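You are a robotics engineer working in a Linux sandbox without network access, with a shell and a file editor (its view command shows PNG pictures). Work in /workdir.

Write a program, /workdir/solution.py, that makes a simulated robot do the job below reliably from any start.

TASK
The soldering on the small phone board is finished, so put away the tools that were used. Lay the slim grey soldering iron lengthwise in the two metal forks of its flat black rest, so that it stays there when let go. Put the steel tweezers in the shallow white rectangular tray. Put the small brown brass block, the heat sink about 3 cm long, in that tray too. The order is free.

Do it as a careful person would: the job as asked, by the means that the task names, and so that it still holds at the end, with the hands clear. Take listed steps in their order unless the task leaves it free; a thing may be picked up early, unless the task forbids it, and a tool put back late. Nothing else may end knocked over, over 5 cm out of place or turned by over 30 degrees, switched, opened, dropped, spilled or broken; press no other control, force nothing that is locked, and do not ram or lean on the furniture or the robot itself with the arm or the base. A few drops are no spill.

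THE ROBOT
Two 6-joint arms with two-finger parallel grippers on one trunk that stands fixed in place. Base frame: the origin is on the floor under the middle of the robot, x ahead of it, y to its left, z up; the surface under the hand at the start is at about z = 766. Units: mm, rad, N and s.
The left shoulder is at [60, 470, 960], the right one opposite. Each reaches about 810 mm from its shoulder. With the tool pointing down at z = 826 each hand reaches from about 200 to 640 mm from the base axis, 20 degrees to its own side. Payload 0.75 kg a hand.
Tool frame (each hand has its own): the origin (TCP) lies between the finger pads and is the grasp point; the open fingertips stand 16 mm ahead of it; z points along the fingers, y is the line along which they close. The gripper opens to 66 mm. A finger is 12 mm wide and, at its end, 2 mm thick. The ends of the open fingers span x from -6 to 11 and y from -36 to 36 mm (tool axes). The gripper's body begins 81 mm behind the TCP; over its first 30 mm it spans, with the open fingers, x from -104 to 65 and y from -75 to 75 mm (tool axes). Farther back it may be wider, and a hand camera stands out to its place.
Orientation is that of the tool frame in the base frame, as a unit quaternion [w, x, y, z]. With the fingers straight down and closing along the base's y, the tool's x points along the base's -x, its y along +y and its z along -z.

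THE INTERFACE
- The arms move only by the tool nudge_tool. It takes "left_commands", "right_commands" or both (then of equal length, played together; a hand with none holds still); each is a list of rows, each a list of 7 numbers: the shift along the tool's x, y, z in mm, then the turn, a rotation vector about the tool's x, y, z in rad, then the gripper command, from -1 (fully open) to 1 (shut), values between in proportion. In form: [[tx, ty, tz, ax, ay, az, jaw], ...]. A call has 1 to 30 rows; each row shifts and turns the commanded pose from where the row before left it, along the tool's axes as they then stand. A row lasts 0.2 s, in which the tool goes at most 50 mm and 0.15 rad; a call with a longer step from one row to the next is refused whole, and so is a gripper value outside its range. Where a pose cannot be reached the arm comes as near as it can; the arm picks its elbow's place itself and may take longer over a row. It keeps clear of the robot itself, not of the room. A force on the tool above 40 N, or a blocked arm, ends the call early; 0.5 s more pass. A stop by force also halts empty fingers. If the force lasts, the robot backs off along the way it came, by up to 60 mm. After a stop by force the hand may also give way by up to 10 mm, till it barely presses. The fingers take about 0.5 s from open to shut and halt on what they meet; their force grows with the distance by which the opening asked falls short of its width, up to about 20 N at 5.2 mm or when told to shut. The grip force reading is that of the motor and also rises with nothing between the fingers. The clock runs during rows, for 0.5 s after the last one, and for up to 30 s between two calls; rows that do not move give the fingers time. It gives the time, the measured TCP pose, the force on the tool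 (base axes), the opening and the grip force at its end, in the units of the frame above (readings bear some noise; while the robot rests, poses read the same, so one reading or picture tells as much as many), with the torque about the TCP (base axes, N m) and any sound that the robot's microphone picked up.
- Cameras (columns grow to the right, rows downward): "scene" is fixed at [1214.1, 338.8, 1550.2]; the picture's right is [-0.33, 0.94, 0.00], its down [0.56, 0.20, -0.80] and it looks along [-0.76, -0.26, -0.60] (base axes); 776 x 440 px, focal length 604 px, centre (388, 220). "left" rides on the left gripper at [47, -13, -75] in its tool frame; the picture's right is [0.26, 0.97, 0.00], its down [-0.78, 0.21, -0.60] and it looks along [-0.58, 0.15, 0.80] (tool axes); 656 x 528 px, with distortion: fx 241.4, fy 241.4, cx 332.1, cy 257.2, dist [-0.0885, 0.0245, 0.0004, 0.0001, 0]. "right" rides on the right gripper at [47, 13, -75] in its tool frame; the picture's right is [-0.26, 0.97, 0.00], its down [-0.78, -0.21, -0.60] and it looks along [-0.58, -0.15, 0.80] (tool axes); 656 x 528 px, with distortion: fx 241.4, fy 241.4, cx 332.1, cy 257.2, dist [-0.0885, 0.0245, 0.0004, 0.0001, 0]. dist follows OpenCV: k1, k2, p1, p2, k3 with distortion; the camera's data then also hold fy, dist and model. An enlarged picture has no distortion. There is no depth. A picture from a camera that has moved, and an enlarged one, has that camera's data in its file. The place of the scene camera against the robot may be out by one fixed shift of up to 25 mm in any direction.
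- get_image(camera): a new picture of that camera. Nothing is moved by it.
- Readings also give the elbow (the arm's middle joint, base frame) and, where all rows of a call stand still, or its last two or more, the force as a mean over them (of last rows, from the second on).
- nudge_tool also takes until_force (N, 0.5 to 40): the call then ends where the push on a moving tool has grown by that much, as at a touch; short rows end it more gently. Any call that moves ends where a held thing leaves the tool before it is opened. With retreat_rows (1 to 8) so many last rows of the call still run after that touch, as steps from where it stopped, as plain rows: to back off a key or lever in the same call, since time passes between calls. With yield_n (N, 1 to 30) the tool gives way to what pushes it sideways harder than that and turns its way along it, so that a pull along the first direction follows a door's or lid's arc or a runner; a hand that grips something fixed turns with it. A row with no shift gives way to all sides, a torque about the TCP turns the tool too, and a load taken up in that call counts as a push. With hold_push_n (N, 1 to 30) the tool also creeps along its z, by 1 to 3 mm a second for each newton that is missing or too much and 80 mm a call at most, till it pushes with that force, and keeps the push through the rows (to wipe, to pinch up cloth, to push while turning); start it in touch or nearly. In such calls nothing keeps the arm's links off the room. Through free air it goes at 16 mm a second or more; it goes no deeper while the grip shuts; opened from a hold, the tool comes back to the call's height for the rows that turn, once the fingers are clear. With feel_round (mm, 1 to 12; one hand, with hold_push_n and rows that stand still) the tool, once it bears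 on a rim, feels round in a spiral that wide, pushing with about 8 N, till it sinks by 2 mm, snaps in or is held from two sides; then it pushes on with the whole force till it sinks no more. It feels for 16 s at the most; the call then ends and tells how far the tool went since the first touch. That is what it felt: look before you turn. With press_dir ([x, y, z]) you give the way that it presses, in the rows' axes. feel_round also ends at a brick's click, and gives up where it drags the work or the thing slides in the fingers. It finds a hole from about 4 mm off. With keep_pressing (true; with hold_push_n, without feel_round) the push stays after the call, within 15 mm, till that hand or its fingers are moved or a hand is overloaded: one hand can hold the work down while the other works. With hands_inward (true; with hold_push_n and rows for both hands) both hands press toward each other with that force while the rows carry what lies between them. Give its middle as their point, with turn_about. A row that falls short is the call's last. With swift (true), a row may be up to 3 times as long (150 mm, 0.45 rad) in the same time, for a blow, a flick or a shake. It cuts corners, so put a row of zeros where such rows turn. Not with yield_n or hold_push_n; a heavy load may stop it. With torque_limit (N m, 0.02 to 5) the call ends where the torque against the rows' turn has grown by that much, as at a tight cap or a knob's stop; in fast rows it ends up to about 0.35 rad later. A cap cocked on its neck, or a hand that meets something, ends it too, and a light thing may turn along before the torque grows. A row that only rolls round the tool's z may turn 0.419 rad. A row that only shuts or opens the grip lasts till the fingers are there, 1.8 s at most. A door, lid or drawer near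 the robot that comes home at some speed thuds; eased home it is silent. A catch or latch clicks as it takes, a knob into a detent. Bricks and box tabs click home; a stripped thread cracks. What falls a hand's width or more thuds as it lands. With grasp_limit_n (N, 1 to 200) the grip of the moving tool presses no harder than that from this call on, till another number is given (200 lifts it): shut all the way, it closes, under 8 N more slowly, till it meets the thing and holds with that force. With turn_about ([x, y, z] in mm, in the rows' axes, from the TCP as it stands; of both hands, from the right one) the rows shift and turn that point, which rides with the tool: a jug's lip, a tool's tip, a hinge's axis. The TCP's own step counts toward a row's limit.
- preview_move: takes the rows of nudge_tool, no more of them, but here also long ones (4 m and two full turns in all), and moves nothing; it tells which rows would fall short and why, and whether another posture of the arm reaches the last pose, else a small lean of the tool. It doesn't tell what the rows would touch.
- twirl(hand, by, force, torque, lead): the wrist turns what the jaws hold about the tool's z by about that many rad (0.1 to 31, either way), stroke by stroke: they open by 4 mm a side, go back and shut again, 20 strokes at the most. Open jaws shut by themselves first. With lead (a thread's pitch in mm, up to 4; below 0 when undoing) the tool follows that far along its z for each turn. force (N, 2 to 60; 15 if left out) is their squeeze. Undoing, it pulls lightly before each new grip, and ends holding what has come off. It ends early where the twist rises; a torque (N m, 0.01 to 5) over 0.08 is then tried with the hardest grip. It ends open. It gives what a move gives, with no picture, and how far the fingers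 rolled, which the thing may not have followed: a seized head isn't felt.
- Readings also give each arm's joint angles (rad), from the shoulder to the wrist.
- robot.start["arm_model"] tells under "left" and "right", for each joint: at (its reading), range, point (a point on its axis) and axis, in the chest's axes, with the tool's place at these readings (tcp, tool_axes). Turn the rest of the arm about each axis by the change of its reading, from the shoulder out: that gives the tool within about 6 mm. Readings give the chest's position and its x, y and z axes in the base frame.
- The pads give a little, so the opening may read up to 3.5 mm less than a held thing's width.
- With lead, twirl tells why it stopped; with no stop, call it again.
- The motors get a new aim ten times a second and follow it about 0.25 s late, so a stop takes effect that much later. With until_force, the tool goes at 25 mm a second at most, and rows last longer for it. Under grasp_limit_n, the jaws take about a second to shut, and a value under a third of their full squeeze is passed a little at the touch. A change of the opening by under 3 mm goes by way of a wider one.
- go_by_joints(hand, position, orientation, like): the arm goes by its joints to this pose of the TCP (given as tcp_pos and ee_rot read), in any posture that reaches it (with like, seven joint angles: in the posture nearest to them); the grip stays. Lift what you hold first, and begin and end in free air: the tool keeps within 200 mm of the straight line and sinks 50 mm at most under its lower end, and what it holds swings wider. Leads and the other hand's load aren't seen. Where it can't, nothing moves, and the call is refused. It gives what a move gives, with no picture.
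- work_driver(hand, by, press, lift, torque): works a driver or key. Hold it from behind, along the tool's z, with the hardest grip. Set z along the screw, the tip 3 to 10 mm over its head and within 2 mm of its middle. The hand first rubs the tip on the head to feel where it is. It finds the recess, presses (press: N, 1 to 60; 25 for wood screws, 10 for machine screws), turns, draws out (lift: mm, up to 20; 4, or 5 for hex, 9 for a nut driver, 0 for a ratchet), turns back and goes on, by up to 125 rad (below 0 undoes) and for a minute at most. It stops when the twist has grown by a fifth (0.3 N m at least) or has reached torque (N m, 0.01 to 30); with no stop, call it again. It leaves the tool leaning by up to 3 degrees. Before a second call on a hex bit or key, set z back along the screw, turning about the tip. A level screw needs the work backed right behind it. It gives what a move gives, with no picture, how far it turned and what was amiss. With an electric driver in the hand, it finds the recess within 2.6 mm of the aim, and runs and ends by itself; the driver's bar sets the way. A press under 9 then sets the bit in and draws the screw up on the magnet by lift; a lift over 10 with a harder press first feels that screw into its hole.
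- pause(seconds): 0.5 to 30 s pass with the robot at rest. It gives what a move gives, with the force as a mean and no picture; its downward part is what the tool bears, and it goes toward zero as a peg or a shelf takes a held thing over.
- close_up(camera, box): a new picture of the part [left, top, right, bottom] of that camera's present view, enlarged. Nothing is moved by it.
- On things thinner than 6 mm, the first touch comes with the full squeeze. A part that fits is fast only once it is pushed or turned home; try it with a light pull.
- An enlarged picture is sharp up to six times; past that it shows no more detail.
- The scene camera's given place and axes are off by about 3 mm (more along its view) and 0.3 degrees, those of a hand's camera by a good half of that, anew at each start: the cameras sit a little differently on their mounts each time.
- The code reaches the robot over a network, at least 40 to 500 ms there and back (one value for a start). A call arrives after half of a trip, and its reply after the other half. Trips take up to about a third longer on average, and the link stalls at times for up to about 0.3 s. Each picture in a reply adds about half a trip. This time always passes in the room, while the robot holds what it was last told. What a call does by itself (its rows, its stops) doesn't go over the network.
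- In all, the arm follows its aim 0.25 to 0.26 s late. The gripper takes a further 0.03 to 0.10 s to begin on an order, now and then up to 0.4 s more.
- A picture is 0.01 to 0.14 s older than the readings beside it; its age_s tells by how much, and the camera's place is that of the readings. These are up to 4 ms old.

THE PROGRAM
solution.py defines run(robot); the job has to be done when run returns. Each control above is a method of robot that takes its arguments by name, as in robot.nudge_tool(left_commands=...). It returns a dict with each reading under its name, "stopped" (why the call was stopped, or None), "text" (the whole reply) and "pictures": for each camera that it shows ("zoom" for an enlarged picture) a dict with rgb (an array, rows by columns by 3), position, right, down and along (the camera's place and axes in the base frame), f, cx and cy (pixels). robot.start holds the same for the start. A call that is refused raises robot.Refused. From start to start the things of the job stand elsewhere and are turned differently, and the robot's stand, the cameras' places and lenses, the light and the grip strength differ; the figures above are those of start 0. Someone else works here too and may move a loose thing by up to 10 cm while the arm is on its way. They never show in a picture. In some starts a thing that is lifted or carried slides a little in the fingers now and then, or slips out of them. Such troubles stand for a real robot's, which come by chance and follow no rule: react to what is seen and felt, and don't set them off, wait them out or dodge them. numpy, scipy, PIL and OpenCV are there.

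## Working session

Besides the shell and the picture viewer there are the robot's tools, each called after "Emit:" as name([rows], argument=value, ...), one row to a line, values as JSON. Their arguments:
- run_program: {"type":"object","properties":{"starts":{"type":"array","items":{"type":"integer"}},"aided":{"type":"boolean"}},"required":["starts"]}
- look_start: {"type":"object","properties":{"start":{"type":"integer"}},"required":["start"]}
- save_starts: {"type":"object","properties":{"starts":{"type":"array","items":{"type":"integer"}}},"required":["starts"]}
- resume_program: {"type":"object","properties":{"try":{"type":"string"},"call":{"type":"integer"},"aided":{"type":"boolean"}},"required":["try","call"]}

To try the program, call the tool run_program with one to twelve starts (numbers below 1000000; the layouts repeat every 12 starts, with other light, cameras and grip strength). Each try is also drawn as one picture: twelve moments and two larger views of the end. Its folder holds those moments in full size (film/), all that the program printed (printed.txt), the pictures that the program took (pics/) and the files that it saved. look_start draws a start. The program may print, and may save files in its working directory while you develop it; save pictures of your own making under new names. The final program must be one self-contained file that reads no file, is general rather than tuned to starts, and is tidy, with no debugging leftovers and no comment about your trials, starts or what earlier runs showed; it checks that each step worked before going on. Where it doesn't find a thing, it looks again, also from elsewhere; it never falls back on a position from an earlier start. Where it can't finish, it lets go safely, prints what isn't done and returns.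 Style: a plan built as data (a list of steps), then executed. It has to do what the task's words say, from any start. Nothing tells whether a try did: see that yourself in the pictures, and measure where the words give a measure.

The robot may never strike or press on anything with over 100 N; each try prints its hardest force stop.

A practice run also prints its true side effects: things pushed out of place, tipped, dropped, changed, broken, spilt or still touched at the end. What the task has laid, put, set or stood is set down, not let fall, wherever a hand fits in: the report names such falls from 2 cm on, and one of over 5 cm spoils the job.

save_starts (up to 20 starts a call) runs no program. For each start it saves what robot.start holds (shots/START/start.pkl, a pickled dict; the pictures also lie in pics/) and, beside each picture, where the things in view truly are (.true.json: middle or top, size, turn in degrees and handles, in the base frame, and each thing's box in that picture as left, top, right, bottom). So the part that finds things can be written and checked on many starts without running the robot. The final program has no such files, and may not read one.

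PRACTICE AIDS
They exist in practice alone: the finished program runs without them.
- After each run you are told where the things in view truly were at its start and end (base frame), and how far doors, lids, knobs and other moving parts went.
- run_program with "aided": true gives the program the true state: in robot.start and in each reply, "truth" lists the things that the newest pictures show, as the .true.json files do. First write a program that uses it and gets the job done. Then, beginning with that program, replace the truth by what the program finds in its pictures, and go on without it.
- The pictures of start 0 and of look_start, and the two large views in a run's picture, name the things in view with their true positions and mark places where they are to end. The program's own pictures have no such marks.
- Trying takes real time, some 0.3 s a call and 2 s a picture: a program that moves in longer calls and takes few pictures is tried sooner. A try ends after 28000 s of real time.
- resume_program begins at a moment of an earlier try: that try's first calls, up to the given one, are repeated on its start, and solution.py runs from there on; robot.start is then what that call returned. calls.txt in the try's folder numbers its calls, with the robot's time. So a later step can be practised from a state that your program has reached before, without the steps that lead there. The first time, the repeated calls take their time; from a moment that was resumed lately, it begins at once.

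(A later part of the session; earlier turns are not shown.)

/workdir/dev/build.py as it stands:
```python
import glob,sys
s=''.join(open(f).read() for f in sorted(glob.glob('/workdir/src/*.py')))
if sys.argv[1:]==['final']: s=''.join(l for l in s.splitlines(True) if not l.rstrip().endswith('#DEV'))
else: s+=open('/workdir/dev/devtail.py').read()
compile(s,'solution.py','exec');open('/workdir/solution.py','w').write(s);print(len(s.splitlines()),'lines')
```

```bash
cd /workdir && python3 dev/build.py final && wc solution.py && cat solution.py
```

```text
1464 lines
 1464  8976 72498 solution.py
"""Put away the soldering tools: the iron into its rest, the tweezers and the heat sink into the tray.

The arms' readings are too rough for this, so all is measured in a bench frame: close-ups of the
scene camera give a map of the bench, each hand picture is located against that map, and wire
models of the things are fitted to the pictures' edges. Units are mm and rad.
"""
from collections import Counter, namedtuple
from contextlib import suppress
from functools import cached_property, lru_cache, partial
from itertools import chain, product

import cv2
import numpy as np
from scipy import sparse
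from scipy.spatial import KDTree

MAT = 769.5                          # height of the work mat in the bench frame
AREA = (230, 790, -330, 400)         # the part of the bench that the arms can serve: x0, x1, y0, y1
EX, EY, UP = np.eye(3)
DEG = np.pi / 180


class Setback(Exception):
    """A step did not work; the job that it belongs to may be begun again."""


# ---------------------------------------------------------------- geometry

def norm(v):
    return np.linalg.norm(v, axis=-1)


def unit(v):
    v = np.asarray(v, float)
    return v / np.maximum(norm(v), 1e-9)[..., None]


def turn(vector):
    """The rotation matrix of a rotation vector."""
    return cv2.Rodrigues(np.array(vector, float))[0]


def turn_vector(matrix):
    return cv2.Rodrigues(np.array(matrix, float))[0].ravel()


def wrap(angle):
    return (angle + np.pi) % (2 * np.pi) - np.pi


def bearing(v):
    return np.arctan2(v[1], v[0])


def lattice(*values):
    return np.array(list(product(*values)), float)


class Pose(namedtuple("Pose", "p R")):
    """A frame: its origin p, and its axes as the columns of R."""

    def __call__(self, points):
        return np.asarray(points, float) @ self.R.T + self.p

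    def __matmul__(self, other):
        return Pose(self(other.p), self.R @ other.R)

    def __sub__(self, other):
        """The shift and the turn that take the other frame to this one."""
        return np.r_[self.p - other.p, turn_vector(self.R @ other.R.T)]

    def inverse(self):
        return Pose(-self.R.T @ self.p, self.R.T)

    def moved(self, step):
        return Pose(self.p + step[:3], turn(step[3:6]) @ self.R)

    def swung(self, point, vector):
        rotation = turn(vector)
        return Pose(point + rotation @ (self.p - point), rotation @ self.R)

    def raised(self, height):
        return Pose(self.p + height * UP, self.R)

    def levelled(self):
        """The frame with its steepest axis set upright."""
        axis = self.R[:, abs(self.R[2]).argmax()]
        return self.swung(self.p, unit(np.cross(axis, UP) * axis[2]) * np.arccos(min(abs(axis[2]), 1)))


def level(x, y, z, yaw=0.0):
    return Pose(np.array([x, y, z], float), turn(yaw * UP))


def bench_grid(step, z):
    x, y = np.meshgrid(np.arange(AREA[0], AREA[1], step), np.arange(AREA[2], AREA[3], step), indexing="ij")
    return np.stack([x, y, np.full(x.shape, z)], -1)


# ---------------------------------------------------------------- pictures

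class View:
    """A picture with its camera's model and pose."""

    def __init__(self, picture):
        self.develop(picture)
        u, _, v = np.linalg.svd(np.array([picture["right"], picture["down"], picture["along"]], float).T)
        self.pose = Pose(np.array(picture["position"], float), u @ v)
        pixels = cv2.blur(self.rgb, (3, 3))[::3, ::3].reshape(-1, 3) + 1.0
        low, high = pixels.min(1), pixels.max(1)
        greys = np.vstack([pixels[(low > 30) & (low > 0.72 * high) & (high < 235)], np.ones(3)])
        self.white = np.percentile(low, 98) * np.median(greys / greys.mean(1, keepdims=True), 0)

    def develop(self, picture):
        self.rgb = np.ascontiguousarray(picture["rgb"], np.uint8)
        self.focal = np.array([picture["f"], picture.get("fy", picture["f"])], float)
        self.centre = np.array([picture["cx"], picture["cy"]], float) - 0.5
        self.dist = np.array(picture.get("dist", np.zeros(5)), float)
        self.clear = np.zeros(self.rgb.shape[:2], np.uint8)
        self.clear[3:-3, 3:-3] = 1

    def project(self, points):
        d = (points - self.pose.p) @ self.pose.R
        depth = np.maximum(d[..., 2], 1e-3)
        x, y = np.clip(d[..., 0] / depth, -9, 9), np.clip(d[..., 1] / depth, -9, 9)
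        if self.dist.any():
            k1, k2, p1, p2, k3 = self.dist
            r = np.minimum(x * x + y * y, 9)
            x, y = x * k + 2 * p1 * x * y + p2 * (r + 2 * x * x), y * k + p1 * (r + 2 * y * y) + 2 * p2 * x * y
        return np.stack([x, y], -1) * self.focal + self.centre

    def sample(self, image, points):
        """The image's values at a rows-by-columns array of points, and which of them can be seen."""
        at = self.project(points).astype(np.float32)
        return (cv2.remap(image, at, None, cv2.INTER_LINEAR, borderMode=cv2.BORDER_REPLICATE),
                cv2.remap(self.clear, at, None, cv2.INTER_NEAREST) > 0)

    def sees(self, points):
        return self.sample(self.clear, points[None])[1][0]

    def hide(self, points):
        """Leave out the part of the picture that these points enclose."""
        cv2.fillConvexPoly(self.clear, cv2.convexHull(self.project(points).round().astype(np.int32)), 0)

    def pixel(self, points):
        """About how large a pixel is at these points."""
        return norm(points - self.pose.p) / self.focal[0]

    @cached_property
    def slopes(self):
        tones = cv2.GaussianBlur(np.log(self.rgb.astype(np.float32) + 25), (0, 0), 0.6)
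        return [cv2.Sobel(tones, -1, *order, scale=1 / 8) for order in ((1, 0), (0, 1))]

    def probe(self, points, directions, reach):
        """Look across each edge: how strong the edges within reach are, how far off, and which way that is."""
        across = np.cross(directions, unit(points - self.pose.p))
        usable = norm(across) > 0.3
        across = unit(across)
        reach = np.maximum(reach, 0.8 * self.pixel(points))
        offsets = np.linspace(-3, 3, 25)
        line = points[:, None] + across[:, None] * (reach[:, None] * offsets)[..., None]
        (dx, seen), (dy, _) = (self.sample(slope, line) for slope in self.slopes)
        tx, ty = unit(self.project(points + 0.5 * directions) - self.project(points)).T[:, :, None, None]
        strength = np.maximum(norm(dx * ty - dy * tx) - 1.5 * norm(dx * tx + dy * ty), 0)
        crest = strength / (cv2.dilate(strength, np.ones((1, 9))) + 1e-6)
        answer = strength ** 2 / (strength ** 2 + 0.03 ** 2) * crest ** 6 * np.exp(-offsets ** 2 / 2) * seen
        offset = (answer ** 2 @ offsets) / ((answer ** 2).sum(1) + 1e-9) * reach
        return answer.max(1), offset, across, usable & seen[:, len(offsets) // 2]


class CloseUp(View):
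    """An enlarged part of a view, whose pose and white it shares."""

    pose = property(lambda self: self.whole.pose)

    def __init__(self, picture, whole):
        self.develop(picture)
        self.whole, self.white = whole, whole.white


def overhead(views, step, z):
    """The views of one camera as a white-balanced picture of the plane at height z, and its valid part."""
    grid = bench_grid(step, z)
    picture, valid = np.zeros(grid.shape, np.float32), np.zeros(grid.shape[:2], bool)
    for view in views:
        blur = 0.4 * step * view.focal[0] / norm(view.pose.p - grid.mean((0, 1)))
        part, seen = view.sample(cv2.GaussianBlur(view.rgb, (0, 0), blur), grid)
        picture[seen] = part[seen] / view.white
        valid |= seen
    return picture, valid


def grey(picture):
    return np.log(picture.astype(np.float32) @ np.float32([0.2, 0.45, 0.35]) + 0.1)


Sighting = namedtuple("Sighting", "view marks rays spreads")


class Bench:
    """A map of landmarks: patches of the scene camera's view, whose heights the hand cameras settle."""

    STEP, HALF = 0.5, 14

    def __init__(self, tiles):
        picture, valid = overhead(tiles, self.STEP, MAT)
        self.blurred = [cv2.GaussianBlur(grey(picture), (0, 0), blur) for blur in (0.7, 1.4, 2.4)]
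        inner = cv2.erode(valid.astype(np.uint8), np.ones((41, 41)), borderValue=0)
        corner = cv2.cornerMinEigenVal(self.blurred[1], 17) * inner
        self.cells = np.argwhere((corner == cv2.dilate(corner, np.ones((15, 15)))) & (corner > 8e-6))
        self.marks = bench_grid(self.STEP, MAT)[tuple(self.cells.T)]
        red, green, blue = cv2.split(cv2.GaussianBlur(picture, (0, 0), 2))
        teal = cv2.blur(np.float32((green > 1.1 * red) & (blue > 0.95 * red)), (29, 29))[tuple(self.cells.T)]
        self.relief = np.where(teal > 0.9, 0.2, 60.0)       # the variance of a landmark's height above the mat
        self.unsure = self.relief + 0.5
        self.scene = tiles[0].whole
        self.middle = self.marks.mean(0)

    def match(self, view, reach):
        """Find the landmarks within reach of where the view's pose puts them."""
        span = int(reach / self.STEP)
        side = np.arange(-self.HALF - span, self.HALF + span + 1) * self.STEP
        window = np.stack(np.broadcast_arrays(side[:, None], side, 0), -1)
        image = cv2.GaussianBlur(grey(view.rgb / view.white), (0, 0), 0.6)
        steep = unit(view.pose.p - self.marks)[:, 2]
        found = []
        for k in np.flatnonzero(view.sees(self.marks) & (steep > 0.42)):
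            pixel = view.pixel(self.marks[k])
            i, j = self.cells[k] - self.HALF
            patch = self.blurred[np.searchsorted([0.6, 1.2], pixel)][i:, j:][:2 * self.HALF + 1, :2 * self.HALF + 1]
            fit = cv2.matchTemplate(view.sample(image, self.marks[k] + window)[0], patch, cv2.TM_CCOEFF_NORMED)
            a, b = np.unravel_index(fit.argmax(), fit.shape)
            if fit[a, b] < 0.78 or min(a, b) == 0 or max(a, b) == 2 * span:
                continue
            c = fit[a - 1:a + 2, b - 1:b + 2].astype(float)
            skew = (c[2, 0] + c[0, 2] - c[0, 0] - c[2, 2]) / 4
            bend = np.array([[2 * c[1, 1] - c[0, 1] - c[2, 1], skew], [skew, 2 * c[1, 1] - c[1, 0] - c[1, 2]]])
            if np.linalg.det(bend) <= 1e-7:
                continue
            slack = np.linalg.inv(bend)
            peak = np.clip(slack @ [c[2, 1] - c[0, 1], c[1, 2] - c[1, 0]] / 2, -1, 1)
            spot = self.marks[k] + np.r_[peak + (a - span, b - span), 0] * self.STEP
            spread = 0.01 * (1.03 - c[1, 1]) * slack + (0.25 * pixel / steep[k]) ** 2 * np.eye(2)
            found.append((k, unit(view.pose.inverse()(spot)), spread))
        return Sighting(view, *map(np.array, zip(*found))) if len(found) >= 12 else None

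    def locate(self, view, doubt):
        """Correct the view's pose, which may be out by doubt. Gives the pose's covariance, or None."""
        guess = view.pose
        for reach in (doubt, 7, 4) if doubt > 7 else (7, 4):
            seen = self.match(view, reach)
            if seen and reach > 7:
                core = cv2.solvePnPRansac(
                    self.marks[seen.marks], seen.rays[:, :2] / seen.rays[:, 2:], np.eye(3), None,
                    iterationsCount=5000, reprojectionError=0.014, confidence=0.9999, flags=cv2.SOLVEPNP_AP3P)[3]
                if core is not None and len(core) >= 10:
                    self.adjust([Sighting(view, *(part[core[:, 0]] for part in seen[1:]))], (50, 20, 10, 6))
            if seen:
                covariance, agreeing = self.adjust([seen], (8, 6, 4, 3, 3, 2, 2, 2, 2))
            change = view.pose - guess
            if not seen or norm(change[:3]) > 10 + 1.5 * doubt or norm(change[3:]) > 0.05 + 0.005 * doubt:
                view.pose = guess
                return None
        if agreeing < max(14, 0.6 * len(seen.marks), 0.08 * view.sees(self.marks).sum()):
            view.pose = guess
            return None
        return covariance

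    def settle(self, views):
        """Refine the map and the poses of these located views together."""
        for reach in (12, 5):
            sightings = [seen for seen in (self.match(view, reach) for view in views) if seen]
            self.adjust(sightings, (8, 6, 4, 3, 2, 2, 2, 2), remap=True)

    def adjust(self, sightings, tolerances, remap=False):
        """Robust bundle adjustment of the views' poses, the landmarks' heights and the scene camera's tilt."""
        count = len(self.marks)
        size = count + 2 + 6 * len(sightings)
        for tolerance in tolerances:
            sight = self.marks - self.scene.pose.p
            slide = sight / sight[:, 2:]
            swing = np.stack([np.cross(axis, self.marks - self.middle) for axis in (EX, EY)], -1)
            swing = (swing - slide[:, :, None] * swing[:, 2:])[:, :2]
            blocks, errors = [], []
            for i, (view, k, rays, spread) in enumerate(sightings):
                ray = rays @ view.pose.R.T
                ray /= ray[:, 2:]
                arm = ray * (self.marks[k, 2:] - view.pose.p[2])
                motion = np.stack([np.broadcast_to(a, arm.shape) for a in np.eye(3)]
                                  + [np.cross(a, arm) for a in np.eye(3)], -1)
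                slope = np.concatenate([(ray - slide[k])[:, :2, None], -swing[k],
                                        (motion - ray[:, :, None] * motion[:, 2:])[:, :2]], -1)
                if not remap:
                    spread = spread + self.unsure[k, None, None] * slope[:, :, :1] * slope[:, None, :, 0]
                weights = np.linalg.inv(np.linalg.cholesky(spread))
                error = (weights @ (self.marks[k] - view.pose.p - arm)[:, :2, None])[..., 0]
                trust = 1 / np.sqrt(1 + (norm(error) / tolerance) ** 2)
                columns = np.c_[k, np.tile(count + np.r_[0:2, 2 + 6 * i:8 + 6 * i], (len(k), 1))].repeat(2, 0)
                values = (weights @ slope * trust[:, None, None]).ravel()
                blocks.append(sparse.csr_matrix((values, columns.ravel(), np.arange(2 * len(k) + 1) * 9),
                                                (2 * len(k), size)))
                errors.append((error * trust[:, None]).ravel())
            system = sparse.vstack(blocks).tocsc()[:, 0 if remap else -6:]
            normal, pull = (system.T @ system).toarray(), system.T @ np.concatenate(errors)
            if remap:
                height = self.marks[:, 2] - MAT
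                flatness = 3 / (self.relief + height ** 2)
                normal[np.diag_indices(count + 2)] += np.r_[flatness, 1e5, 1e5]
                pull[:count] -= flatness * height
            step = np.linalg.solve(normal + 1e-6 * np.eye(len(pull)), pull)
            for seen, change in zip(sightings, step[-6 * len(sightings):].reshape(-1, 6)):
                seen.view.pose = seen.view.pose.moved(change)
            if remap:
                self.unsure = 4 / np.diag(normal)[:count]
                tilt = np.r_[step[count:count + 2], 0]
                self.scene.pose = self.scene.pose.swung(self.middle, tilt)
                sight = sight @ turn(tilt).T
< truncated lines 322-1166 >
...ens(kind), self.former.get(kind), slack)
            if pose:
                self.places[kind] = pose
                return
        raise Setback(f"no {kind.name} to be seen anywhere")

    def clutter(self, kind):
        """Points near a thing where the survey shows neither it nor bare ground; none if the ground is motley."""
        pose, side = self.places[kind], np.arange(-40.0, 41)
        grid = (pose.p * (1, 1, 0) + lattice(side, side, (MAT + 1,))).reshape(len(side), -1, 3)
        bare = np.zeros(grid.shape[:2])
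        for view in self.views:
            rgb, seen = view.sample(view.rgb, grid)
            if seen.mean() > 0.5:
                tones = tone(rgb / view.white)
                bare += seen * (Paint(np.median(tones[seen], 0), (1.2, 0.45, 0.25)).likeness(tones) - 0.35)
        apart = (abs(pose.inverse()(grid)) > abs(kind.points).max(0) + 3).any(-1)
        return grid[(bare < 0) & apart & ((bare < 0).mean() < 0.35)]

    def look(self, arm, *kinds):
        """A view from the hand, and one from the scene camera of the hand's load and of these things."""
        views = self.hand_views(arm)
        self.mask(arm, views)
        self.locate(arm, views[0])
        points = [self.places[kind](kind.points) for kind in kinds]
        if arm.load:
            points.append((arm.tool @ arm.grip)(arm.load.points))
        return views + [self.scene_around(np.vstack(points))]

    def forget(self, kind):
        if kind in self.places:
            self.former[kind] = self.places.pop(kind)

    def confirm(self, kind, views, doubt=1.0):
        """See that a thing is still about where it was, and not just in line with that; measure its place anew."""
        def fitted(pose, reach):
            return fit(kind.shape, pose, views, freedom, reach, screens=self.screens(kind))

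        place = self.places[kind]
        freedom = np.array([2, 2, 1, 1e-3 if kind.rolls else 0.01, 0.01, 2 / kind.radius]) * doubt
        found = best(fitted(place, reach * doubt) for reach in (1.2, 2.5))
        shifts = [length * axis for length in (-24, -18, -12, -6, 6, 12, 18, 24) for axis in (EX, EY)]
        found = best([found] + [fitted(found.pose @ level(*shift), 2.5) for shift in shifts], 5 + found.evidence / 12)
        if found.support < kind.sure - 0.14 or norm(found.pose.p - place.p) > 6 * doubt:
            self.forget(kind)
            raise Setback(f"no {kind.name} in the place last seen")
        self.places[kind] = found.pose
        return found.pose

    def gauge(self, kind, views, expected):
        """Measure how high each end of a thing lies, from two cameras. Poses that pass the test expected win ties."""
        freedom = (3, 3, 2, 1e-3 if kind.rolls else 0.02, 2.4 / kind.radius, 3 / kind.radius)

        def likeliest(guesses):
            fits = [fit(kind.shape, guess, views, freedom, 1.2, screens=self.screens(kind)) for guess in guesses]
            return max(fits, key=lambda found: found.evidence + 6 * expected(found.pose)).pose

        pose = likeliest(self.places[kind] @ level(x, 0, 0) for x in (0, -3, 3, -6, 6))
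        self.places[kind] = likeliest(drawn(kind, pose, self.scene.pose.p, lengths)
                                      for lengths in lattice(*[(0, -3.5, 3.5, -7, 7)] * 2))

    def inspect(self, arm, views):
        """See that the hand still has its load, and measure how it sits in the fingers, where it may have slid."""
        tool, kind = arm.tool, arm.load
        freedom = np.array([5, 0.7, 4, 0.01, 0.15, 3 / kind.radius])
        slides = [(x, 0, 0) for x in (0, -4, 4, -8, 8, -13, 13)] + [(0, 4, 0), (0, 0, -0.15), (0, 0, 0.15)]
        guesses = [(arm.grip, 0.25)] + [(arm.grip.moved(np.array([x, 0, z, 0, pitch, 0])), 1) for x, z, pitch in slides]
        fits = [fit(kind.gripped, tool @ grip, views, freedom * share, 2.5, tool.R, self.screens(kind))
                for grip, share in guesses]
        found = max(fits, key=lambda found: found.evidence + 4 * (found is fits[0])
                    - 0.3 * norm(found.pose.p - tool(arm.grip.p)))
        if found.support < 0.3:
            raise Setback("it is not to be seen in the fingers")
        arm.grip = tool.inverse() @ found.pose


# ---------------------------------------------------------------- the steps of a job

# A job: the thing, its home, the berths that it may take there, the test that it lies well,
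# and how high above the mat it is carried.
Job = namedtuple("Job", "thing home berths lies_well height")


class Worker:
    """The steps that a job is made of. Each raises a Setback when it sees that it did not work."""

    def __init__(self, robot):
        self.robot, self.arms = robot, [Arm(robot, "left"), Arm(robot, "right")]
        self.eyes = Eyes(robot, self.arms)
        self.places = self.eyes.places
        self.grasp = self.berth = None
        self.tried, self.fence = Counter(), np.inf

    def holds(self, job):
        return any(arm.load is job.thing for arm in self.arms)

    def knows(self, job):
        return job.thing in self.places and job.home in self.places

    def done(self, job):
        return self.knows(job) and job.lies_well(job.thing, self.places[job.home].inverse() @ self.places[job.thing])

    def berths(self, job, pose, outline):
        home = self.places[job.home].inverse()
        others = [(home @ place)(kind.points) for kind, place in self.places.items()
                  if kind.holds and kind is not job.thing]
        return job.berths(home @ pose, outline, np.vstack(others + [np.zeros((0, 3))]))

    def best_berth(self, job, berths, grasp):
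        """The berth that suits this grasp best, with its cost."""
        home, fingers = self.places[job.home], grasp.tool(finger_points(grasp.hold.width + RELEASE_BY))
        least, chosen = np.inf, None
        for cost, berth in berths:
            cost += posture(grasp.arm, home @ berth @ grasp.tool, self.fence)
            if cost < least:
                cost += crowding(distance((home @ berth)(fingers) + 4 * UP, job.home, home))
            if cost < least:
                least, chosen = cost, berth
        return least, chosen

    def look_round(self, job):
        self.eyes.survey()

    def find(self, job):
        for kind in (job.home, job.thing):
            if kind not in self.places:
                self.eyes.find(kind)
        if job.home is TRAY and self.fence == np.inf:
            self.fence = self.places[TRAY].p[1] + 120       # the hot-air wand rises just beyond the tray

    def choose_grasp(self, job):
        """Take the hand and the grip that are easiest both where the thing lies and where it is to go."""
        pose, options = self.places[job.thing], []
        others = [(kind, place) for kind, place in self.places.items()
                  if kind is not job.thing and distance(pose(job.thing.points), kind, place) < 50]
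        clutter = footprints(self.eyes.clutter(job.thing))
        for cost, hold, tool in ways_to_grip(job.thing, pose):
            sweep, fingers = (tool(part(hold.width + OPEN_BY)) + 2 * UP for part in (finger_sweep, finger_points))
            cost += crowding(min((distance(sweep, *other) for other in others), default=99))
            cost += 0.4 * crowding(clutter.query(fingers[fingers[:, 2] < MAT + 14, :2])[0].min(initial=99))
            options += [(cost + posture(arm, tool, self.fence) + self.tried[job.thing, arm, hold.point, hold.width],
                         Grasp(arm, hold, pose.inverse() @ tool)) for arm in self.arms]
        berths = sorted(self.berths(job, pose, job.thing.landing), key=lambda berth: berth[0])[:48]
        least, self.grasp = np.inf, None
        for cost, grasp in sorted(options, key=lambda option: option[0]):
            if berths and cost + berths[0][0] < least:
                cost += self.best_berth(job, berths, grasp)[0]
                if cost < least:
                    least, self.grasp = cost, grasp
        if self.grasp is None:
            raise Setback(f"no hand can bring it to the {job.home.name}")
        arm, hold, _ = self.grasp
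        self.tried[job.thing, arm, hold.point, hold.width] += 1

    def approach(self, job):
        """Bring the open fingers down round the thing, by stages, looking again at each."""
        arm, hold, tool = self.grasp
        for other in set(self.arms) - {arm}:
            other.park()
        arm.travel((self.places[job.thing] @ tool).raised(70))
        arm.open(hold.width + OPEN_BY)
        for height, pace, within in ((40, 15, 3.0), (17, 8, 1.2), (4, 5, 1.0)):
            arm.move((self.places[job.thing] @ tool).raised(height), pace, within, strokes=4)
            self.eyes.confirm(job.thing, self.eyes.look(arm, job.thing))
        goal = self.places[job.thing] @ tool
        arm.move(goal, 3, 0.8, strokes=8)
        if norm(arm.tool.p - goal.p) > 5:
            raise Setback("the fingers do not go down round it")

    def take(self, job):
        """Shut the fingers, lift the thing a little and see how it is held."""
        arm, hold, _ = self.grasp
        grip, arm.release = arm.tool.inverse() @ self.places[job.thing], hold.width + RELEASE_BY
        arm.open(0, rows=8)
        if not EMPTY < arm.opening < hold.width + 5:
            arm.open(arm.release, rows=4)
            raise Setback("the fingers missed it")
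        point, across = grip(hold.point), grip.R @ hold.across
        squared = grip.swung(point, np.cross(across, EY) * np.sign(across[1]))
        arm.load, arm.grip = job.thing, Pose(squared.p - point * EY, squared.R)
        self.eyes.forget(job.thing)
        arm.move(arm.tool.raised(14), 4, 4.0)
        self.eyes.inspect(arm, self.eyes.look(arm))

    def hover(self, job, goal):
        """Lift the thing to its carrying height, and bring it over the goal."""
        arm = self.grasp.arm
        for pose in (arm.tool @ arm.grip, goal):
            arm.move(pose.raised(max(0, MAT + job.height - pose.p[2])) @ arm.grip.inverse(), 16, 4.0)

    def carry(self, job):
        """Choose the berth for the thing as it is held, and bring it over that."""
        arm, hold, _ = self.grasp
        fingers = arm.grip.inverse()(finger_points(hold.width + RELEASE_BY))
        berths = self.berths(job, arm.tool @ arm.grip, np.vstack([job.thing.landing, fingers]))
        cost, self.berth = self.best_berth(job, berths, Grasp(arm, hold, arm.grip.inverse()))
        if cost == np.inf:
            raise Setback("there is no room for it, held as it is")
        self.hover(job, self.places[job.home] @ self.berth)

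    def set_down(self, job):
        """Lower the thing into its berth by stages, looking before each at its home and at how it is held."""
        arm = self.grasp.arm
        for height, pace, strokes in ((20 if job.thing.rolls else 14, 6, 4), (4, 4, 3), (0, 3, 3)):
            views = self.eyes.look(arm, job.home)
            self.eyes.inspect(arm, views)
            goal = self.eyes.confirm(job.home, views) @ self.berth
            arm.move(goal.raised(height) @ arm.grip.inverse(), pace, 1.1, strokes)
        if norm((arm.tool @ arm.grip).p - goal.p) > 5:
            raise Setback(f"it does not go down into the {job.home.name}")

    def let_go(self, job):
        arm = self.grasp.arm
        place = arm.tool @ arm.grip
        arm.open(arm.release, rows=8)
        if arm.opening < arm.release - 3:
            arm.open(0, rows=4)
            raise Setback("the fingers have no room to open")
        self.places[job.thing], arm.load = place, None
        arm.move(arm.tool.raised(40), 7, 5.0)

    def put_back(self, job):
        """Set the thing down where it was taken from."""
        arm, place = self.grasp.arm, self.eyes.former[job.thing]
        with suppress(Setback):
            self.hover(job, place)
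        with suppress(Setback):
            for height, pace in ((5, 6), (0, 3)):
                if arm.load:
                    arm.move(place.raised(height) @ arm.grip.inverse(), pace, 1.5, strokes=3)
        if arm.load:
            self.let_go(job)

    def check(self, job):
        """See that the thing has stayed in its home."""
        self.judge(job, self.eyes.look(self.grasp.arm, job.home, job.thing))

    def review(self, job):
        """See, with the hands clear, that the thing is still in its home."""
        for arm in self.arms:
            arm.park()
        self.judge(job, [self.eyes.scene_around(self.places[job.home](job.home.points * 1.2))])

    def judge(self, job, views):
        home = self.eyes.confirm(job.home, views)
        self.eyes.confirm(job.thing, views, doubt=2.0)
        if len(views) > 1:
            self.eyes.gauge(job.thing, views, lambda pose: job.lies_well(job.thing, home.inverse() @ pose))
        if not self.done(job):
            raise Setback(f"it does not lie well in the {job.home.name}")


# ---------------------------------------------------------------- the plan

JOBS = [Job(IRON, REST, berths_in_forks, lies_in_forks, 70),
        Job(TWEEZERS, TRAY, berths_in_tray, lies_in_tray, 30),
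        Job(BLOCK, TRAY, berths_in_tray, lies_in_tray, 38)]
PUT_AWAY = [Worker.choose_grasp, Worker.approach, Worker.take,
            Worker.carry, Worker.set_down, Worker.let_go, Worker.check]
PATIENCE = 5                                            # setbacks after which a job is given up


def steps(jobs, actions):
    return [(action, job) for job in jobs for action in actions]


def make_plan(worker, jobs, setback):
    """The steps to take next, as a list of (action, job); none when the work is over."""
    if setback or not all(map(worker.knows, jobs)):
        held = filter(worker.holds, JOBS)
        return steps(held, [Worker.put_back]) + steps(jobs[:1], [Worker.look_round]) + steps(jobs, [Worker.find])
    pending = [job for job in jobs if not worker.done(job)]
    return pending and steps(pending, PUT_AWAY) + steps(jobs, [Worker.review])


def execute(worker, plan, setbacks):
    """Take the plan's steps. Gives the setback that ended it early, if any."""
    for action, job in plan:
        try:
            action(worker, job)
        except (Setback, worker.robot.Refused) as setback:
            print(f"Setback with the {job.thing.name}, at {action.__name__}: {setback}")
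            setbacks[job] += 1
            return setback
    return None


def run(robot):
    worker, setbacks, setback = Worker(robot), Counter(), None
    for _ in range(2 * PATIENCE * len(JOBS)):
        plan = make_plan(worker, [job for job in JOBS if setbacks[job] < PATIENCE], setback)
        if not plan:
            break
        setback = execute(worker, plan, setbacks)
    execute(worker, steps(filter(worker.holds, JOBS), [Worker.put_back]), setbacks)
    for arm in worker.arms:
        with suppress(Setback):
            if arm.load:
                arm.open(arm.release, rows=8)
            arm.park()
    for job in JOBS:
        print("Done:" if worker.done(job) else "NOT done:", f"the {job.thing.name} into the {job.home.name}")
```

```bash
cd /workdir && sed -n 322,760p solution.py
```

```text
    def rescale(self, factor):
        """Scale the map about its middle. Gives the function that does the same to a pose."""
        def scaled(pose):
            return Pose(self.middle + (pose.p - self.middle) * factor, pose.R)

        self.marks = self.middle + (self.marks - self.middle) * factor
        self.scene.pose = scaled(self.scene.pose)
        return scaled


# ---------------------------------------------------------------- shapes
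# A shape is a function of the eye's place that gives points on its visible edges, and their directions.
# Each thing's x runs along its length, toward the tips of the iron and of the tweezers.

def along(segments, spacing=2.0):
    points, directions = [], []
    for a, b in np.asarray(segments, float):
        count = max(2, round(norm(b - a) / spacing))
        points.append(a + (b - a) * (np.arange(count)[:, None] + 0.5) / count)
        directions.append(np.tile(unit(b - a), (count, 1)))
    return np.vstack(points), np.vstack(directions)


def hidden(points, eye, boxes):
    """Which points lie behind one of the boxes, each given by its lowest and its highest corner."""
    ray = eye - points + 1e-9
    covered = np.zeros(len(points), bool)
    for low, high in np.asarray(boxes, float):
        a, b = (low + 0.05 - points) / ray, (high - 0.05 - points) / ray
        covered |= np.maximum(np.minimum(a, b).max(1), 0) < np.maximum(a, b).min(1)
    return covered


def gaps(points, boxes):
    """How far each point is from the nearest box; below 0 inside it."""
    low, high = np.transpose(boxes, (1, 0, 2))
    return np.maximum(low - points[:, None], points[:, None] - high).max(-1).min(-1)


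def box_edges(box):
    corners = lattice(*zip(*box))
    return [(a, b) for a in corners for b in corners if (a != b).sum() == 1 and (a <= b).all()]


def solid(boxes, segments, spacing=2.0):
    points, directions = along(segments, spacing)

    def shape(eye):
        shown = ~hidden(points, eye, boxes)
        return points[shown], directions[shown]

    return shape


def ring(corners):
    return np.stack([corners, np.roll(corners, -1, 0)], 1)


BLOCK_SIDES, BLOCK_HALF = ring([(-11.6, 9.4, 0), (-11.5, -9.3, 0), (11.4, -7.5, 0), (13.0, 7.4, 0)]), 4.5


def block_shape(eye):
    facing = np.cross(BLOCK_SIDES[:, 1] - BLOCK_SIDES[:, 0], eye - BLOCK_SIDES[:, 0])[:, 2] < 0
    top = np.copysign(BLOCK_HALF, eye[2]) * UP
    posts = BLOCK_SIDES[facing != np.roll(facing, 1), :1] * 0.96 + [top, -top]
    return along(np.vstack([BLOCK_SIDES + top, BLOCK_SIDES[facing] - top, posts]), 1.5)


TRAY_INSIDE, TRAY_FLOOR, TRAY_RIM = np.array([58.0, 38.0]), 2.0, 12.0
TRAY_BOXES = [((-60, -40, 0), (60, 40, 2)), ((-60, -40, 0), (-58, 40, 12)), ((58, -40, 0), (60, 40, 12)),
              ((-60, -40, 0), (60, -38, 12)), ((-60, 38, 0), (60, 40, 12))]
tray_shape = solid(TRAY_BOXES, [*box_edges(((-60, -40, 0), (60, 40, 12))),
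                                *ring([(58, 38, 12), (-58, 38, 12), (-58, -38, 12), (58, -38, 12)])])

FORK_SEATS, FORK_GAP, PRONG = np.array([(-56.0, 0, 16.5), (27.0, 0, 20.5)]), 11.5, 16.0
REST_BOXES = [((-85, -34.7, -6), (85, 34.7, 0))] + [
    ((x - 3, y0, z0), (x + 3, y1, z1)) for x, _, z in FORK_SEATS
    for y0, y1, z0, z1 in ((-20, 20, 0, z), (-20, -FORK_GAP, z, z + PRONG), (FORK_GAP, 20, z, z + PRONG))]
rest_shape = solid(REST_BOXES, [edge for box in REST_BOXES for edge in box_edges(box)])

IRON_PROFILE = np.array([(-97, 3), (-63, 5.4), (-58, 6.3), (3.5, 6.8), (12, 7.3), (30, 6.8), (41, 8.2), (46, 8.2),
                         (50, 2.6), (78, 2.6), (95, 0.3)])
IRON_RINGS = lattice((-63.0, 3.5, 50.0, 78.0), np.linspace(-1, 1, 11))


def iron_radius(x):
    return np.interp(x, *IRON_PROFILE.T)


def iron_shape(eye):
    distance, facing = norm(eye[1:]), bearing(eye[1:])

    def surface(x, angle):
        return np.stack([x, iron_radius(x) * np.cos(facing + angle), iron_radius(x) * np.sin(facing + angle)], -1)

    x = np.tile(np.r_[-94:46:2.0, 52:92:2.0], 2)
    rim = np.arccos(np.minimum(iron_radius(x) / distance, 1)) * np.repeat([1, -1], len(x) // 2)
    joint, angle = IRON_RINGS.T
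    points = np.vstack([surface(x, rim), surface(joint, angle)])
    return points, unit(np.vstack([surface(x + 0.5, rim), surface(joint, angle + 0.05)]) - points)


TWEEZERS_PROFILE = np.array([(-60, 4.7), (-42, 4.8), (-20, 5), (0, 4.8), (20, 3.8), (40, 2), (60, 0.5)])
LEAF, SPREAD = 1.2, 0.094


def tweezers_leaves(spread):
    """The outer top edges of the two leaves, which stand on edge."""
    x, z = TWEEZERS_PROFILE.T
    return [np.c_[x, side * (LEAF + spread * np.maximum(x - x[1], 0)), z] for side in (1, -1)]


def tweezers_shape(eye, spread=SPREAD):
    near, far = tweezers_leaves(spread)
    lines = [near, far]
    if abs(eye[1]) > 0.3 * abs(eye[2]):
        lines.append(near * (1, 1, -1))
    if spread and abs(eye[1]) < 3 * abs(eye[2]):
        lines += [near[2:] - LEAF * EY, far[2:] + LEAF * EY]
    sides = along([pair for line in lines for pair in zip(line, line[1:])])
    ends = along([(near[0], far[0]), (near[-1], near[-1] - LEAF * EY), (far[-1], far[-1] + LEAF * EY)], 0.3)
    return [np.vstack(part) * np.copysign(1, [1, eye[1], eye[2]]) for part in zip(sides, ends)]


# The gripper, in the tool frame.
WIDE, EMPTY = 66.0, 0.5              # its full opening, and the opening under which it holds nothing
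PAD = np.array([3.6, 0.0, 12.5])
TIP_CORNERS = np.array([(-1.25, 0, 16), (8.5, 0, 16)])
BODY = [lattice((-30, 30), (-76, 76), (-135, -70)), lattice((-104, 0), (-35, 35), (-150, -81)),
        lattice((0, 66), (-35, 35), (-150, -72)), lattice((-45, 45), (-45, 45), (-260, -120))]


def fingers_shape(opening):
    """The outline of the fingertips as their own hand's camera sees it."""
    lines = np.array([TIP_CORNERS, ((-1.25, 0, 16), (-4.85, 0, -4)), ((8.5, 1.2, 16), (14.5, 3.8, -4))])
    lines = lines + opening / 2 * EY
    return solid([], np.vstack([lines, lines * (1, -1, 1)]), 1.0)


def finger_parts(opening, own_camera):
    """Convex point sets that hold what the gripper hides from its own camera, or from another."""
    tip = lattice((-2.5, 9.5), (-0.7, 2), (17,))
    knee = lattice((-13, 26), (-0.7, 10), (-36,))
    root = np.vstack([lattice((-16, 32), (-1, 14), (-34, -52)),
                      lattice((-200 if own_camera else -30, 28), (-3, 30), (-72,))])
    parts = [(np.vstack(part) + opening / 2 * EY) * (1, side, 1)
             for side in (1, -1) for part in ((tip, knee), (knee, root))]
    return parts if own_camera else parts + BODY


# ---------------------------------------------------------------- kinds of things

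def tone(rgb):
    """Log brightness, redness and blueness of white-balanced colours."""
    logs = np.log(rgb + 0.03)
    return np.stack([logs.mean(-1), logs[..., 0] - logs[..., 1], logs[..., 2] - logs[..., 1]], -1)


class Paint(namedtuple("Paint", "tone tolerance")):
    def likeness(self, tones):
        return 1 / (1 + norm((tones - self.tone) / self.tolerance) ** 4)


SLATE = Paint((-0.62, -0.08, 0.21), (0.45, 0.11, 0.11))
BLACK = Paint((-1.15, -0.02, 0.06), (0.45, 0.1, 0.13))
BRASS = Paint((-0.75, 0.05, -0.29), (0.55, 0.14, 0.17))
WHITE = Paint((-0.05, -0.02, 0.01), (0.35, 0.1, 0.12))
STEEL = Paint((-0.6, 0.0, -0.12), (0.8, 0.2, 0.3))

# A place to grip a thing, in its frame. The fingertips go down by depth past the point.
# flare: the way in which the thing widens from there; fingers that lean that way squeeze it out.
Hold = namedtuple("Hold", "point across width depth cost flare", defaults=[0 * UP])


class Kind:
    """What is known of a thing beforehand.

    paints: its colours, each with points that show it.  stances: the ways in which it may lie on level ground.
    sure: the support that nothing else on a bench gives to its shape.  boxes: what it hides other things behind.
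    holds: where to grip it.  gripped: its shape in the fingers.  landing: the shape to make room for.
    """

    def __init__(self, name, shape, paints, stances, sure, boxes=(), holds=(), gripped=None, landing=None, rolls=False):
        self.name, self.shape, self.paints, self.stances, self.sure = name, shape, paints, stances, sure
        self.boxes, self.holds, self.gripped, self.rolls = boxes, holds, gripped or shape, rolls
        eyes = [eye for eye in lattice((0,), (-900, 1, 900), (-900, 1, 900)) if norm(eye) > 9]
        self.points = np.vstack([shape(eye)[0] for eye in eyes])
        self.landing = np.vstack([(landing or shape)(eye)[0] for eye in eyes])
        self.radius = norm(self.points).max()


def on_side(height, axis, pitch=0.0):
    return Pose(height * UP, turn(pitch * EY) @ turn(np.pi / 2 * axis))


TRAY = Kind("tray", tray_shape, [(WHITE, lattice(range(-45, 46, 15), (-24, 0, 24), (2,)))],
            [level(0, 0, -2)], 0.6, TRAY_BOXES)
REST = Kind("iron rest", rest_shape, [(BLACK, lattice((-76, -35, -15, 5, 58, 76), (-26, 0, 26), (0,)))],
            [level(0, 0, 14)], 0.56, REST_BOXES)
IRON = Kind("soldering iron", iron_shape,
            [(SLATE, lattice(range(-56, 0, 6), (0,), (0,))), (BLACK, lattice(range(10, 45, 6), (0,), (0,)))],
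            [level(0, 0, 7)], 0.63, rolls=True,
            holds=[Hold((x, 0, 0), EY, 13.2, 5.0, abs(x) / 40) for x in (-47, -14, -4, 20)])
TWEEZERS = Kind("tweezers", tweezers_shape, [(STEEL, lattice(range(-58, -35, 3), (0,), (3,)))],
                [level(0, 0, 5), on_side(5.4, EX, -SPREAD)], 0.67,
                gripped=partial(tweezers_shape, spread=0), landing=partial(tweezers_shape, spread=SPREAD / 2),
                holds=[Hold((x, 0, 0), across, 11.0, 2.0, abs(x) / 15 + 2 * (abs(x) > 10))
                       for x in (-45, -26, -10, 0, 9, 22, 38) for across in (EY, UP)])
BLOCK = Kind("heat sink", block_shape, [(BRASS, lattice((-8, -3, 3, 8), (-4, 0, 4), (4,)))],
             [level(0, 0, BLOCK_HALF), on_side(8.5, EX)], 0.59,
             holds=[Hold((0, 0, 0), EY, 17.5, 2.4, 0.0, flare=-EX), Hold((-8.5, 0, 0), EY, 18.5, 2.4, 3.0),
                    Hold((0, 0, 0), EX, 24.5, 2.4, 0.0, flare=EY), Hold((0.5, 5, 0), EX, 25.0, 2.4, 2.0),
                    Hold((0, 0, 0), UP, 9.0, 2.4, 0.0)])


# ---------------------------------------------------------------- finding things in pictures

# support: the share, from 0 to 1, of the shape's visible edges that the views show.
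# evidence: the edges shown less those missed, which is fairer between poses that leave different parts in view.
Fit = namedtuple("Fit", "pose support evidence scale")


def fit(shape, pose, views, freedom, reach=3.0, axes=None, screens=(), stretch=1e-6):
    """Fit a shape to the views' edges.

    freedom: how far it is expected to stray along and about the axes, which are its own unless given.
    screens: things, as kind and pose, that may hide it.  stretch: how far its scale may stray.
    """
    def outline(view):
        points, directions = shape(pose.inverse()(view.pose.p))
        shown = view.sees(pose(points))
        for kind, place in screens:
            shown &= ~hidden(place.inverse()(pose(points) + UP), place.inverse()(view.pose.p), kind.boxes[1:])
        return view, points[shown], directions[shown]

    first, scale = pose, 1.0
    frame = np.eye(7)
    frame[:3, :3] = frame[3:6, 3:6] = pose.R if axes is None else axes
    stiffness = frame / np.r_[freedom, stretch] ** 2 @ frame.T
    for turn_number, width in enumerate(np.r_[np.geomspace(reach, 0.5, 12), 0.5, 0.5]):
        if turn_number % 7 == 0:
            outlines = sorted((found for found in map(outline, views) if len(found[1]) > 8),
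                              key=lambda found: found[0].pixel(pose.p) / len(found[1]))[:6]
        normal, pull = stiffness, stiffness @ np.r_[first - pose, 1 - scale]
        answers = [np.zeros(10)]
        for view, points, directions in outlines:
            points = pose(points * scale)
            answer, offset, across, usable = view.probe(points, directions @ pose.R.T, width)
            arm = points - pose.p
            slope = np.c_[across, np.cross(arm, across), (arm * across).sum(1)]
            weight = answer * usable / (width ** 2 + view.pixel(points) ** 2) / 3
            normal, pull = normal + slope.T * weight @ slope, pull + slope.T @ (weight * offset)
            answers.append(answer[usable])
        step = np.linalg.solve(normal, pull)
        pose, scale = pose.moved(step), scale + step[6]
    answers = np.concatenate(answers)
    return Fit(pose, answers.mean(), (answers - 0.3).sum(), scale)


def best(fits, margin=0.0):
    """The first of the fits, unless another has more evidence by the margin."""
    first, *others = fits
    return max([first] + others, key=lambda found: found.evidence + margin * (found is first))


def colouring(kind, pose, views):
    """How well, from 0 to 1, the views show the thing's colours at this pose."""
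    shares = []
    for paint, points in kind.paints:
        samples = [(view.sample(view.rgb, pose(points)[None]), view.white) for view in views]
        likeness = np.concatenate([paint.likeness(tone(rgb[seen] / white)) for (rgb, seen), white in samples])
        shares.append(likeness.sum() / (len(likeness) + 1))
    return np.mean(shares)


class TopView:
    """What one camera shows of the bench, laid out from above: its colours, and its edges by direction."""

    HEIGHT, CELL, DIRECTIONS, MARGIN = MAT + 9, 2, 12, 56

    def __init__(self, views):
        picture, valid = overhead(views, 1.0, self.HEIGHT)
        valid = cv2.erode(valid.astype(np.uint8), np.ones((5, 5)))
        self.eye, self.tones = views[0].pose.p, tone(picture[::self.CELL, ::self.CELL])
        dx, dy = (cv2.Sobel(np.log(picture + 0.12), -1, *order, scale=1 / 8) for order in ((0, 1), (1, 0)))
        self.edges = []
        for angle in np.arange(self.DIRECTIONS) * np.pi / self.DIRECTIONS:
            c, s = float(np.cos(angle)), float(np.sin(angle))
            strength = np.maximum(norm(dx * s - dy * c) - 1.5 * norm(dx * c + dy * s), 0) * valid
            edge = cv2.dilate(strength ** 2 / (strength ** 2 + 0.04 ** 2), np.ones((3, 3)))
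            edge -= 0.7 * cv2.blur(edge, (21, 21))
            self.edges.append(np.pad(edge[::self.CELL, ::self.CELL], self.MARGIN))

    def candidates(self, kind, stance, count):
        """The likeliest poses of a thing, each with its score."""
        rows, columns = self.tones.shape[:2]

        def mean(layers, points):
            cells = (points[:, :2] / self.CELL).round().astype(int) + self.MARGIN
            return sum(layer[i:i + rows, j:j + columns] for layer, (i, j) in zip(layers, cells)) / len(cells)

        points, directions = kind.shape(stance.inverse()(1e4 * UP))
        some = slice(None, None, 1 + len(points) // 90)
        colours = [(np.pad(paint.likeness(self.tones).astype(np.float32), self.MARGIN), spots)
                   for paint, spots in kind.paints]
        top, yaws = np.zeros((rows, columns), np.float32), np.zeros((rows, columns))
        for yaw in np.arange(0, 2 * np.pi, 2.5 / kind.radius):
            rotation = turn(yaw * UP) @ stance.R
            bins = (bearing(rotation @ directions[some].T) * self.DIRECTIONS / np.pi).round().astype(int)
            outline = mean([self.edges[k % self.DIRECTIONS] for k in bins], points[some] @ rotation.T)
            colour = sum(mean([layer] * len(spots), spots @ rotation.T) for layer, spots in colours) / len(colours)
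            score = (outline + 0.1) * (colour + 0.3)
            yaws[score > top], top = yaw, np.maximum(top, score)
        peaks = np.argwhere(top >= np.maximum(cv2.dilate(top, np.ones((9, 9))), 0.03))
        peaks = sorted(map(tuple, peaks), key=lambda cell: -top[cell])[:count]
        rise = (MAT + stance(points)[:, 2].mean() - self.HEIGHT) / (self.eye[2] - self.HEIGHT)
        spots = [np.multiply(cell, self.CELL) + AREA[::2] for cell in peaks]
        return [(top[cell], level(*(spot + rise * (self.eye[:2] - spot)), MAT, yaws[cell]) @ stance)
                for cell, spot in zip(peaks, spots)]


def refit(kind, pose, views, screens=(), reach=4.0):
    freedom = (9, 9, 6, 1e-3 if kind.rolls else 0.08, 0.1, 0.15)
    return fit(kind.shape, pose, views, freedom, reach, screens=screens)


def drawn(kind, pose, eye, lengths):
    """The pose that looks the same from the eye, with the thing's two ends nearer to it by so much."""
    ends = pose(np.outer((-kind.radius, kind.radius), EX))
    ends += unit(eye - ends) * np.reshape(lengths, (-1, 1))
    return Pose(ends.mean(0), turn(np.cross(pose.R[:, 0], unit(ends[1] - ends[0]))) @ pose.R)


def polish(kind, found, views, screens=()):
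    """Try the poses that a fit is easily mistaken for: end for end, shifted lengthwise, and at other depths."""
    def better(poses):
        return best([found] + [refit(kind, pose, views, screens, 3.0) for pose in poses])

    found = better(found.pose @ level(x * kind.radius, 0, 0, np.pi) for x in (-0.3, 0, 0.3))
    eyes = sorted((view.pose.p for view in views), key=lambda eye: norm(eye - found.pose.p))
    for eye, share in ((eyes[0], 0.1), (eyes[-1], 0.22), (eyes[-1], 0.1), (eyes[0], 0.22)):
        found = better(pose @ level(x * kind.radius, 0, 0) for pose in (found.pose, found.pose.levelled())
                       for x in (-0.12, -0.04, 0.04, 0.12))
        found = better(drawn(kind, found.pose, eye, lengths * share * kind.radius)
                       for lengths in lattice((-1, 0, 1), (-1, 0, 1)))
        if found.support > kind.sure + 0.03:
            break
    return found


def detect(kind, tops, views, screens=(), last=None, slack=0.14):
    """Search the whole bench for a thing, favouring where it was last seen, or the middle. Gives its pose, or None."""
    def nearness(pose):
        if last:
            return np.interp(norm(pose.p - last.p), (150, 400), (1.0, 0.78))
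        return np.interp(norm(pose.p[:2] - np.reshape(AREA, (2, 2)).mean(1)), (240, 380), (1.0, 0.8))

    def worth(found):
        """The support, less for wrong colours, edges of other things, coarse pictures, and lying under the mat."""
        points = found.pose(kind.points)
        borrowed = sum((gaps(place.inverse()(points), other.boxes[1:]) < 3).mean() for other, place in screens)
        pixel = min((view.pixel(found.pose.p) for view in views if view.sees(points).mean() > 0.5), default=3)
        factors = np.array([0.4 + colouring(kind, found.pose, views), 1.15 - 0.7 * borrowed, 1.3 - pixel / 3,
                            1.25 + (np.quantile(points[:, 2], 0.3) - MAT) / 25])
        return found.support * factors.clip(0, 1).prod() * nearness(found.pose)

    def guesses():
        batches = []
        for stance in kind.stances:
            options = [(score * nearness(pose), pose, top.eye) for top in tops
                       for score, pose in top.candidates(kind, stance, 6)]
            options.sort(key=lambda option: -option[0])
            batches.append(options[:8])
            for batch in (options[:8], options[8:20]):
                yield [pose for _, pose, _ in batch]
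        for length, batch in product((10, -8, 23, 36), batches):
            yield [drawn(kind, pose, eye, length) for _, pose, eye in batch]

    most, chosen = 0.0, None
    for poses in filter(None, chain([last and [last]], guesses())):
        found = max((refit(kind, pose, views, screens) for pose in poses), key=worth)
        if worth(found) > max(0.3, most - 0.08):
            found = polish(kind, found, views, screens)
        if worth(found) > most:
            most, chosen = worth(found), found.pose
        if most > kind.sure:
            break
    return chosen if most > kind.sure - slack else None


# ---------------------------------------------------------------- the arms

def pointing(yaw, lean=0.0, roll=0.0):
    """Tool axes with the fingers down and the camera looking toward yaw; lean swings the fingers that way."""
    return turn(yaw * UP) @ turn(roll * EX) @ turn(-lean * EY) @ np.diag([-1.0, 1, -1])


Fix = namedtuple("Fix", "read camera covariance")


class Arm:
    """One arm, moved to poses of the bench frame in spite of its soft joints and its rough readings."""

    # How far the command must lead each joint to turn it backward, and forward, against friction and weight.
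    LEADS = np.array([(-3, -28, -2, -4, -13, -4), (3, 15, 14, 4, -2, 4)]) / 1000
    # Expected errors of the readings: of the six joints, and the shift and the turn of the bench frame.
    DOUBTS = np.r_[np.array([0.7, 0.7, 0.9, 2.2, 2.2, 2.6]) * DEG, 18, 18, 5, 0.01, 0.01, 0.01]
    STRETCH = 592                                   # the farthest that the wrist works from the shoulder

    def __init__(self, robot, name):
        self.robot, self.name, self.side = robot, name, 1 if name == "left" else -1
        model = robot.start["arm_model"][name]
        joints = np.vstack([np.array(model["point"])[[1, 3, 5]], model["tcp"]]) + robot.start["chest position"]
        self.shoulder, self.links = joints[0], norm(np.diff(joints, axis=0))
        self.note(robot.start)
        self.command, self.jaw = self.read, -1.0
        self.mount = self.read.inverse() @ View(robot.start["pictures"][name]).pose
        self.leads, self.fixes, self.offset = self.LEADS.copy(), [], np.zeros(6)
        self.load, self.grip = None, None           # the kind of thing held, and its pose in the tool frame
        self.release = WIDE                         # the opening that lets it go

    def note(self, reply):
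        w, *v = reply[self.name + "_ee_rot"]
        self.read = Pose(np.array(reply[self.name + "_tcp_pos"], float), turn(unit(v) * 2 * np.arctan2(norm(v), w)))
        self.opening = reply[self.name + "_opening"]

    def calibrate(self, views):
        """Find how the camera sits to the fingertips, from its views of them, which are posed in the tool frame."""
        fingers = best(fit(fingers_shape(self.opening), level(x, y, 0), views, (2, 2, 2, 0.002, 0.002, 0.002), 2.0)
                       for x, y in lattice((-2, 0, 2), (-2, 0, 2)))
        self.mount = fingers.pose.inverse() @ self.mount

    def wrist(self, tool):
        return tool.p - self.links[2] * tool.R[:, 2]

    def span(self, tool):
        return norm(self.wrist(tool) - self.shoulder)
```

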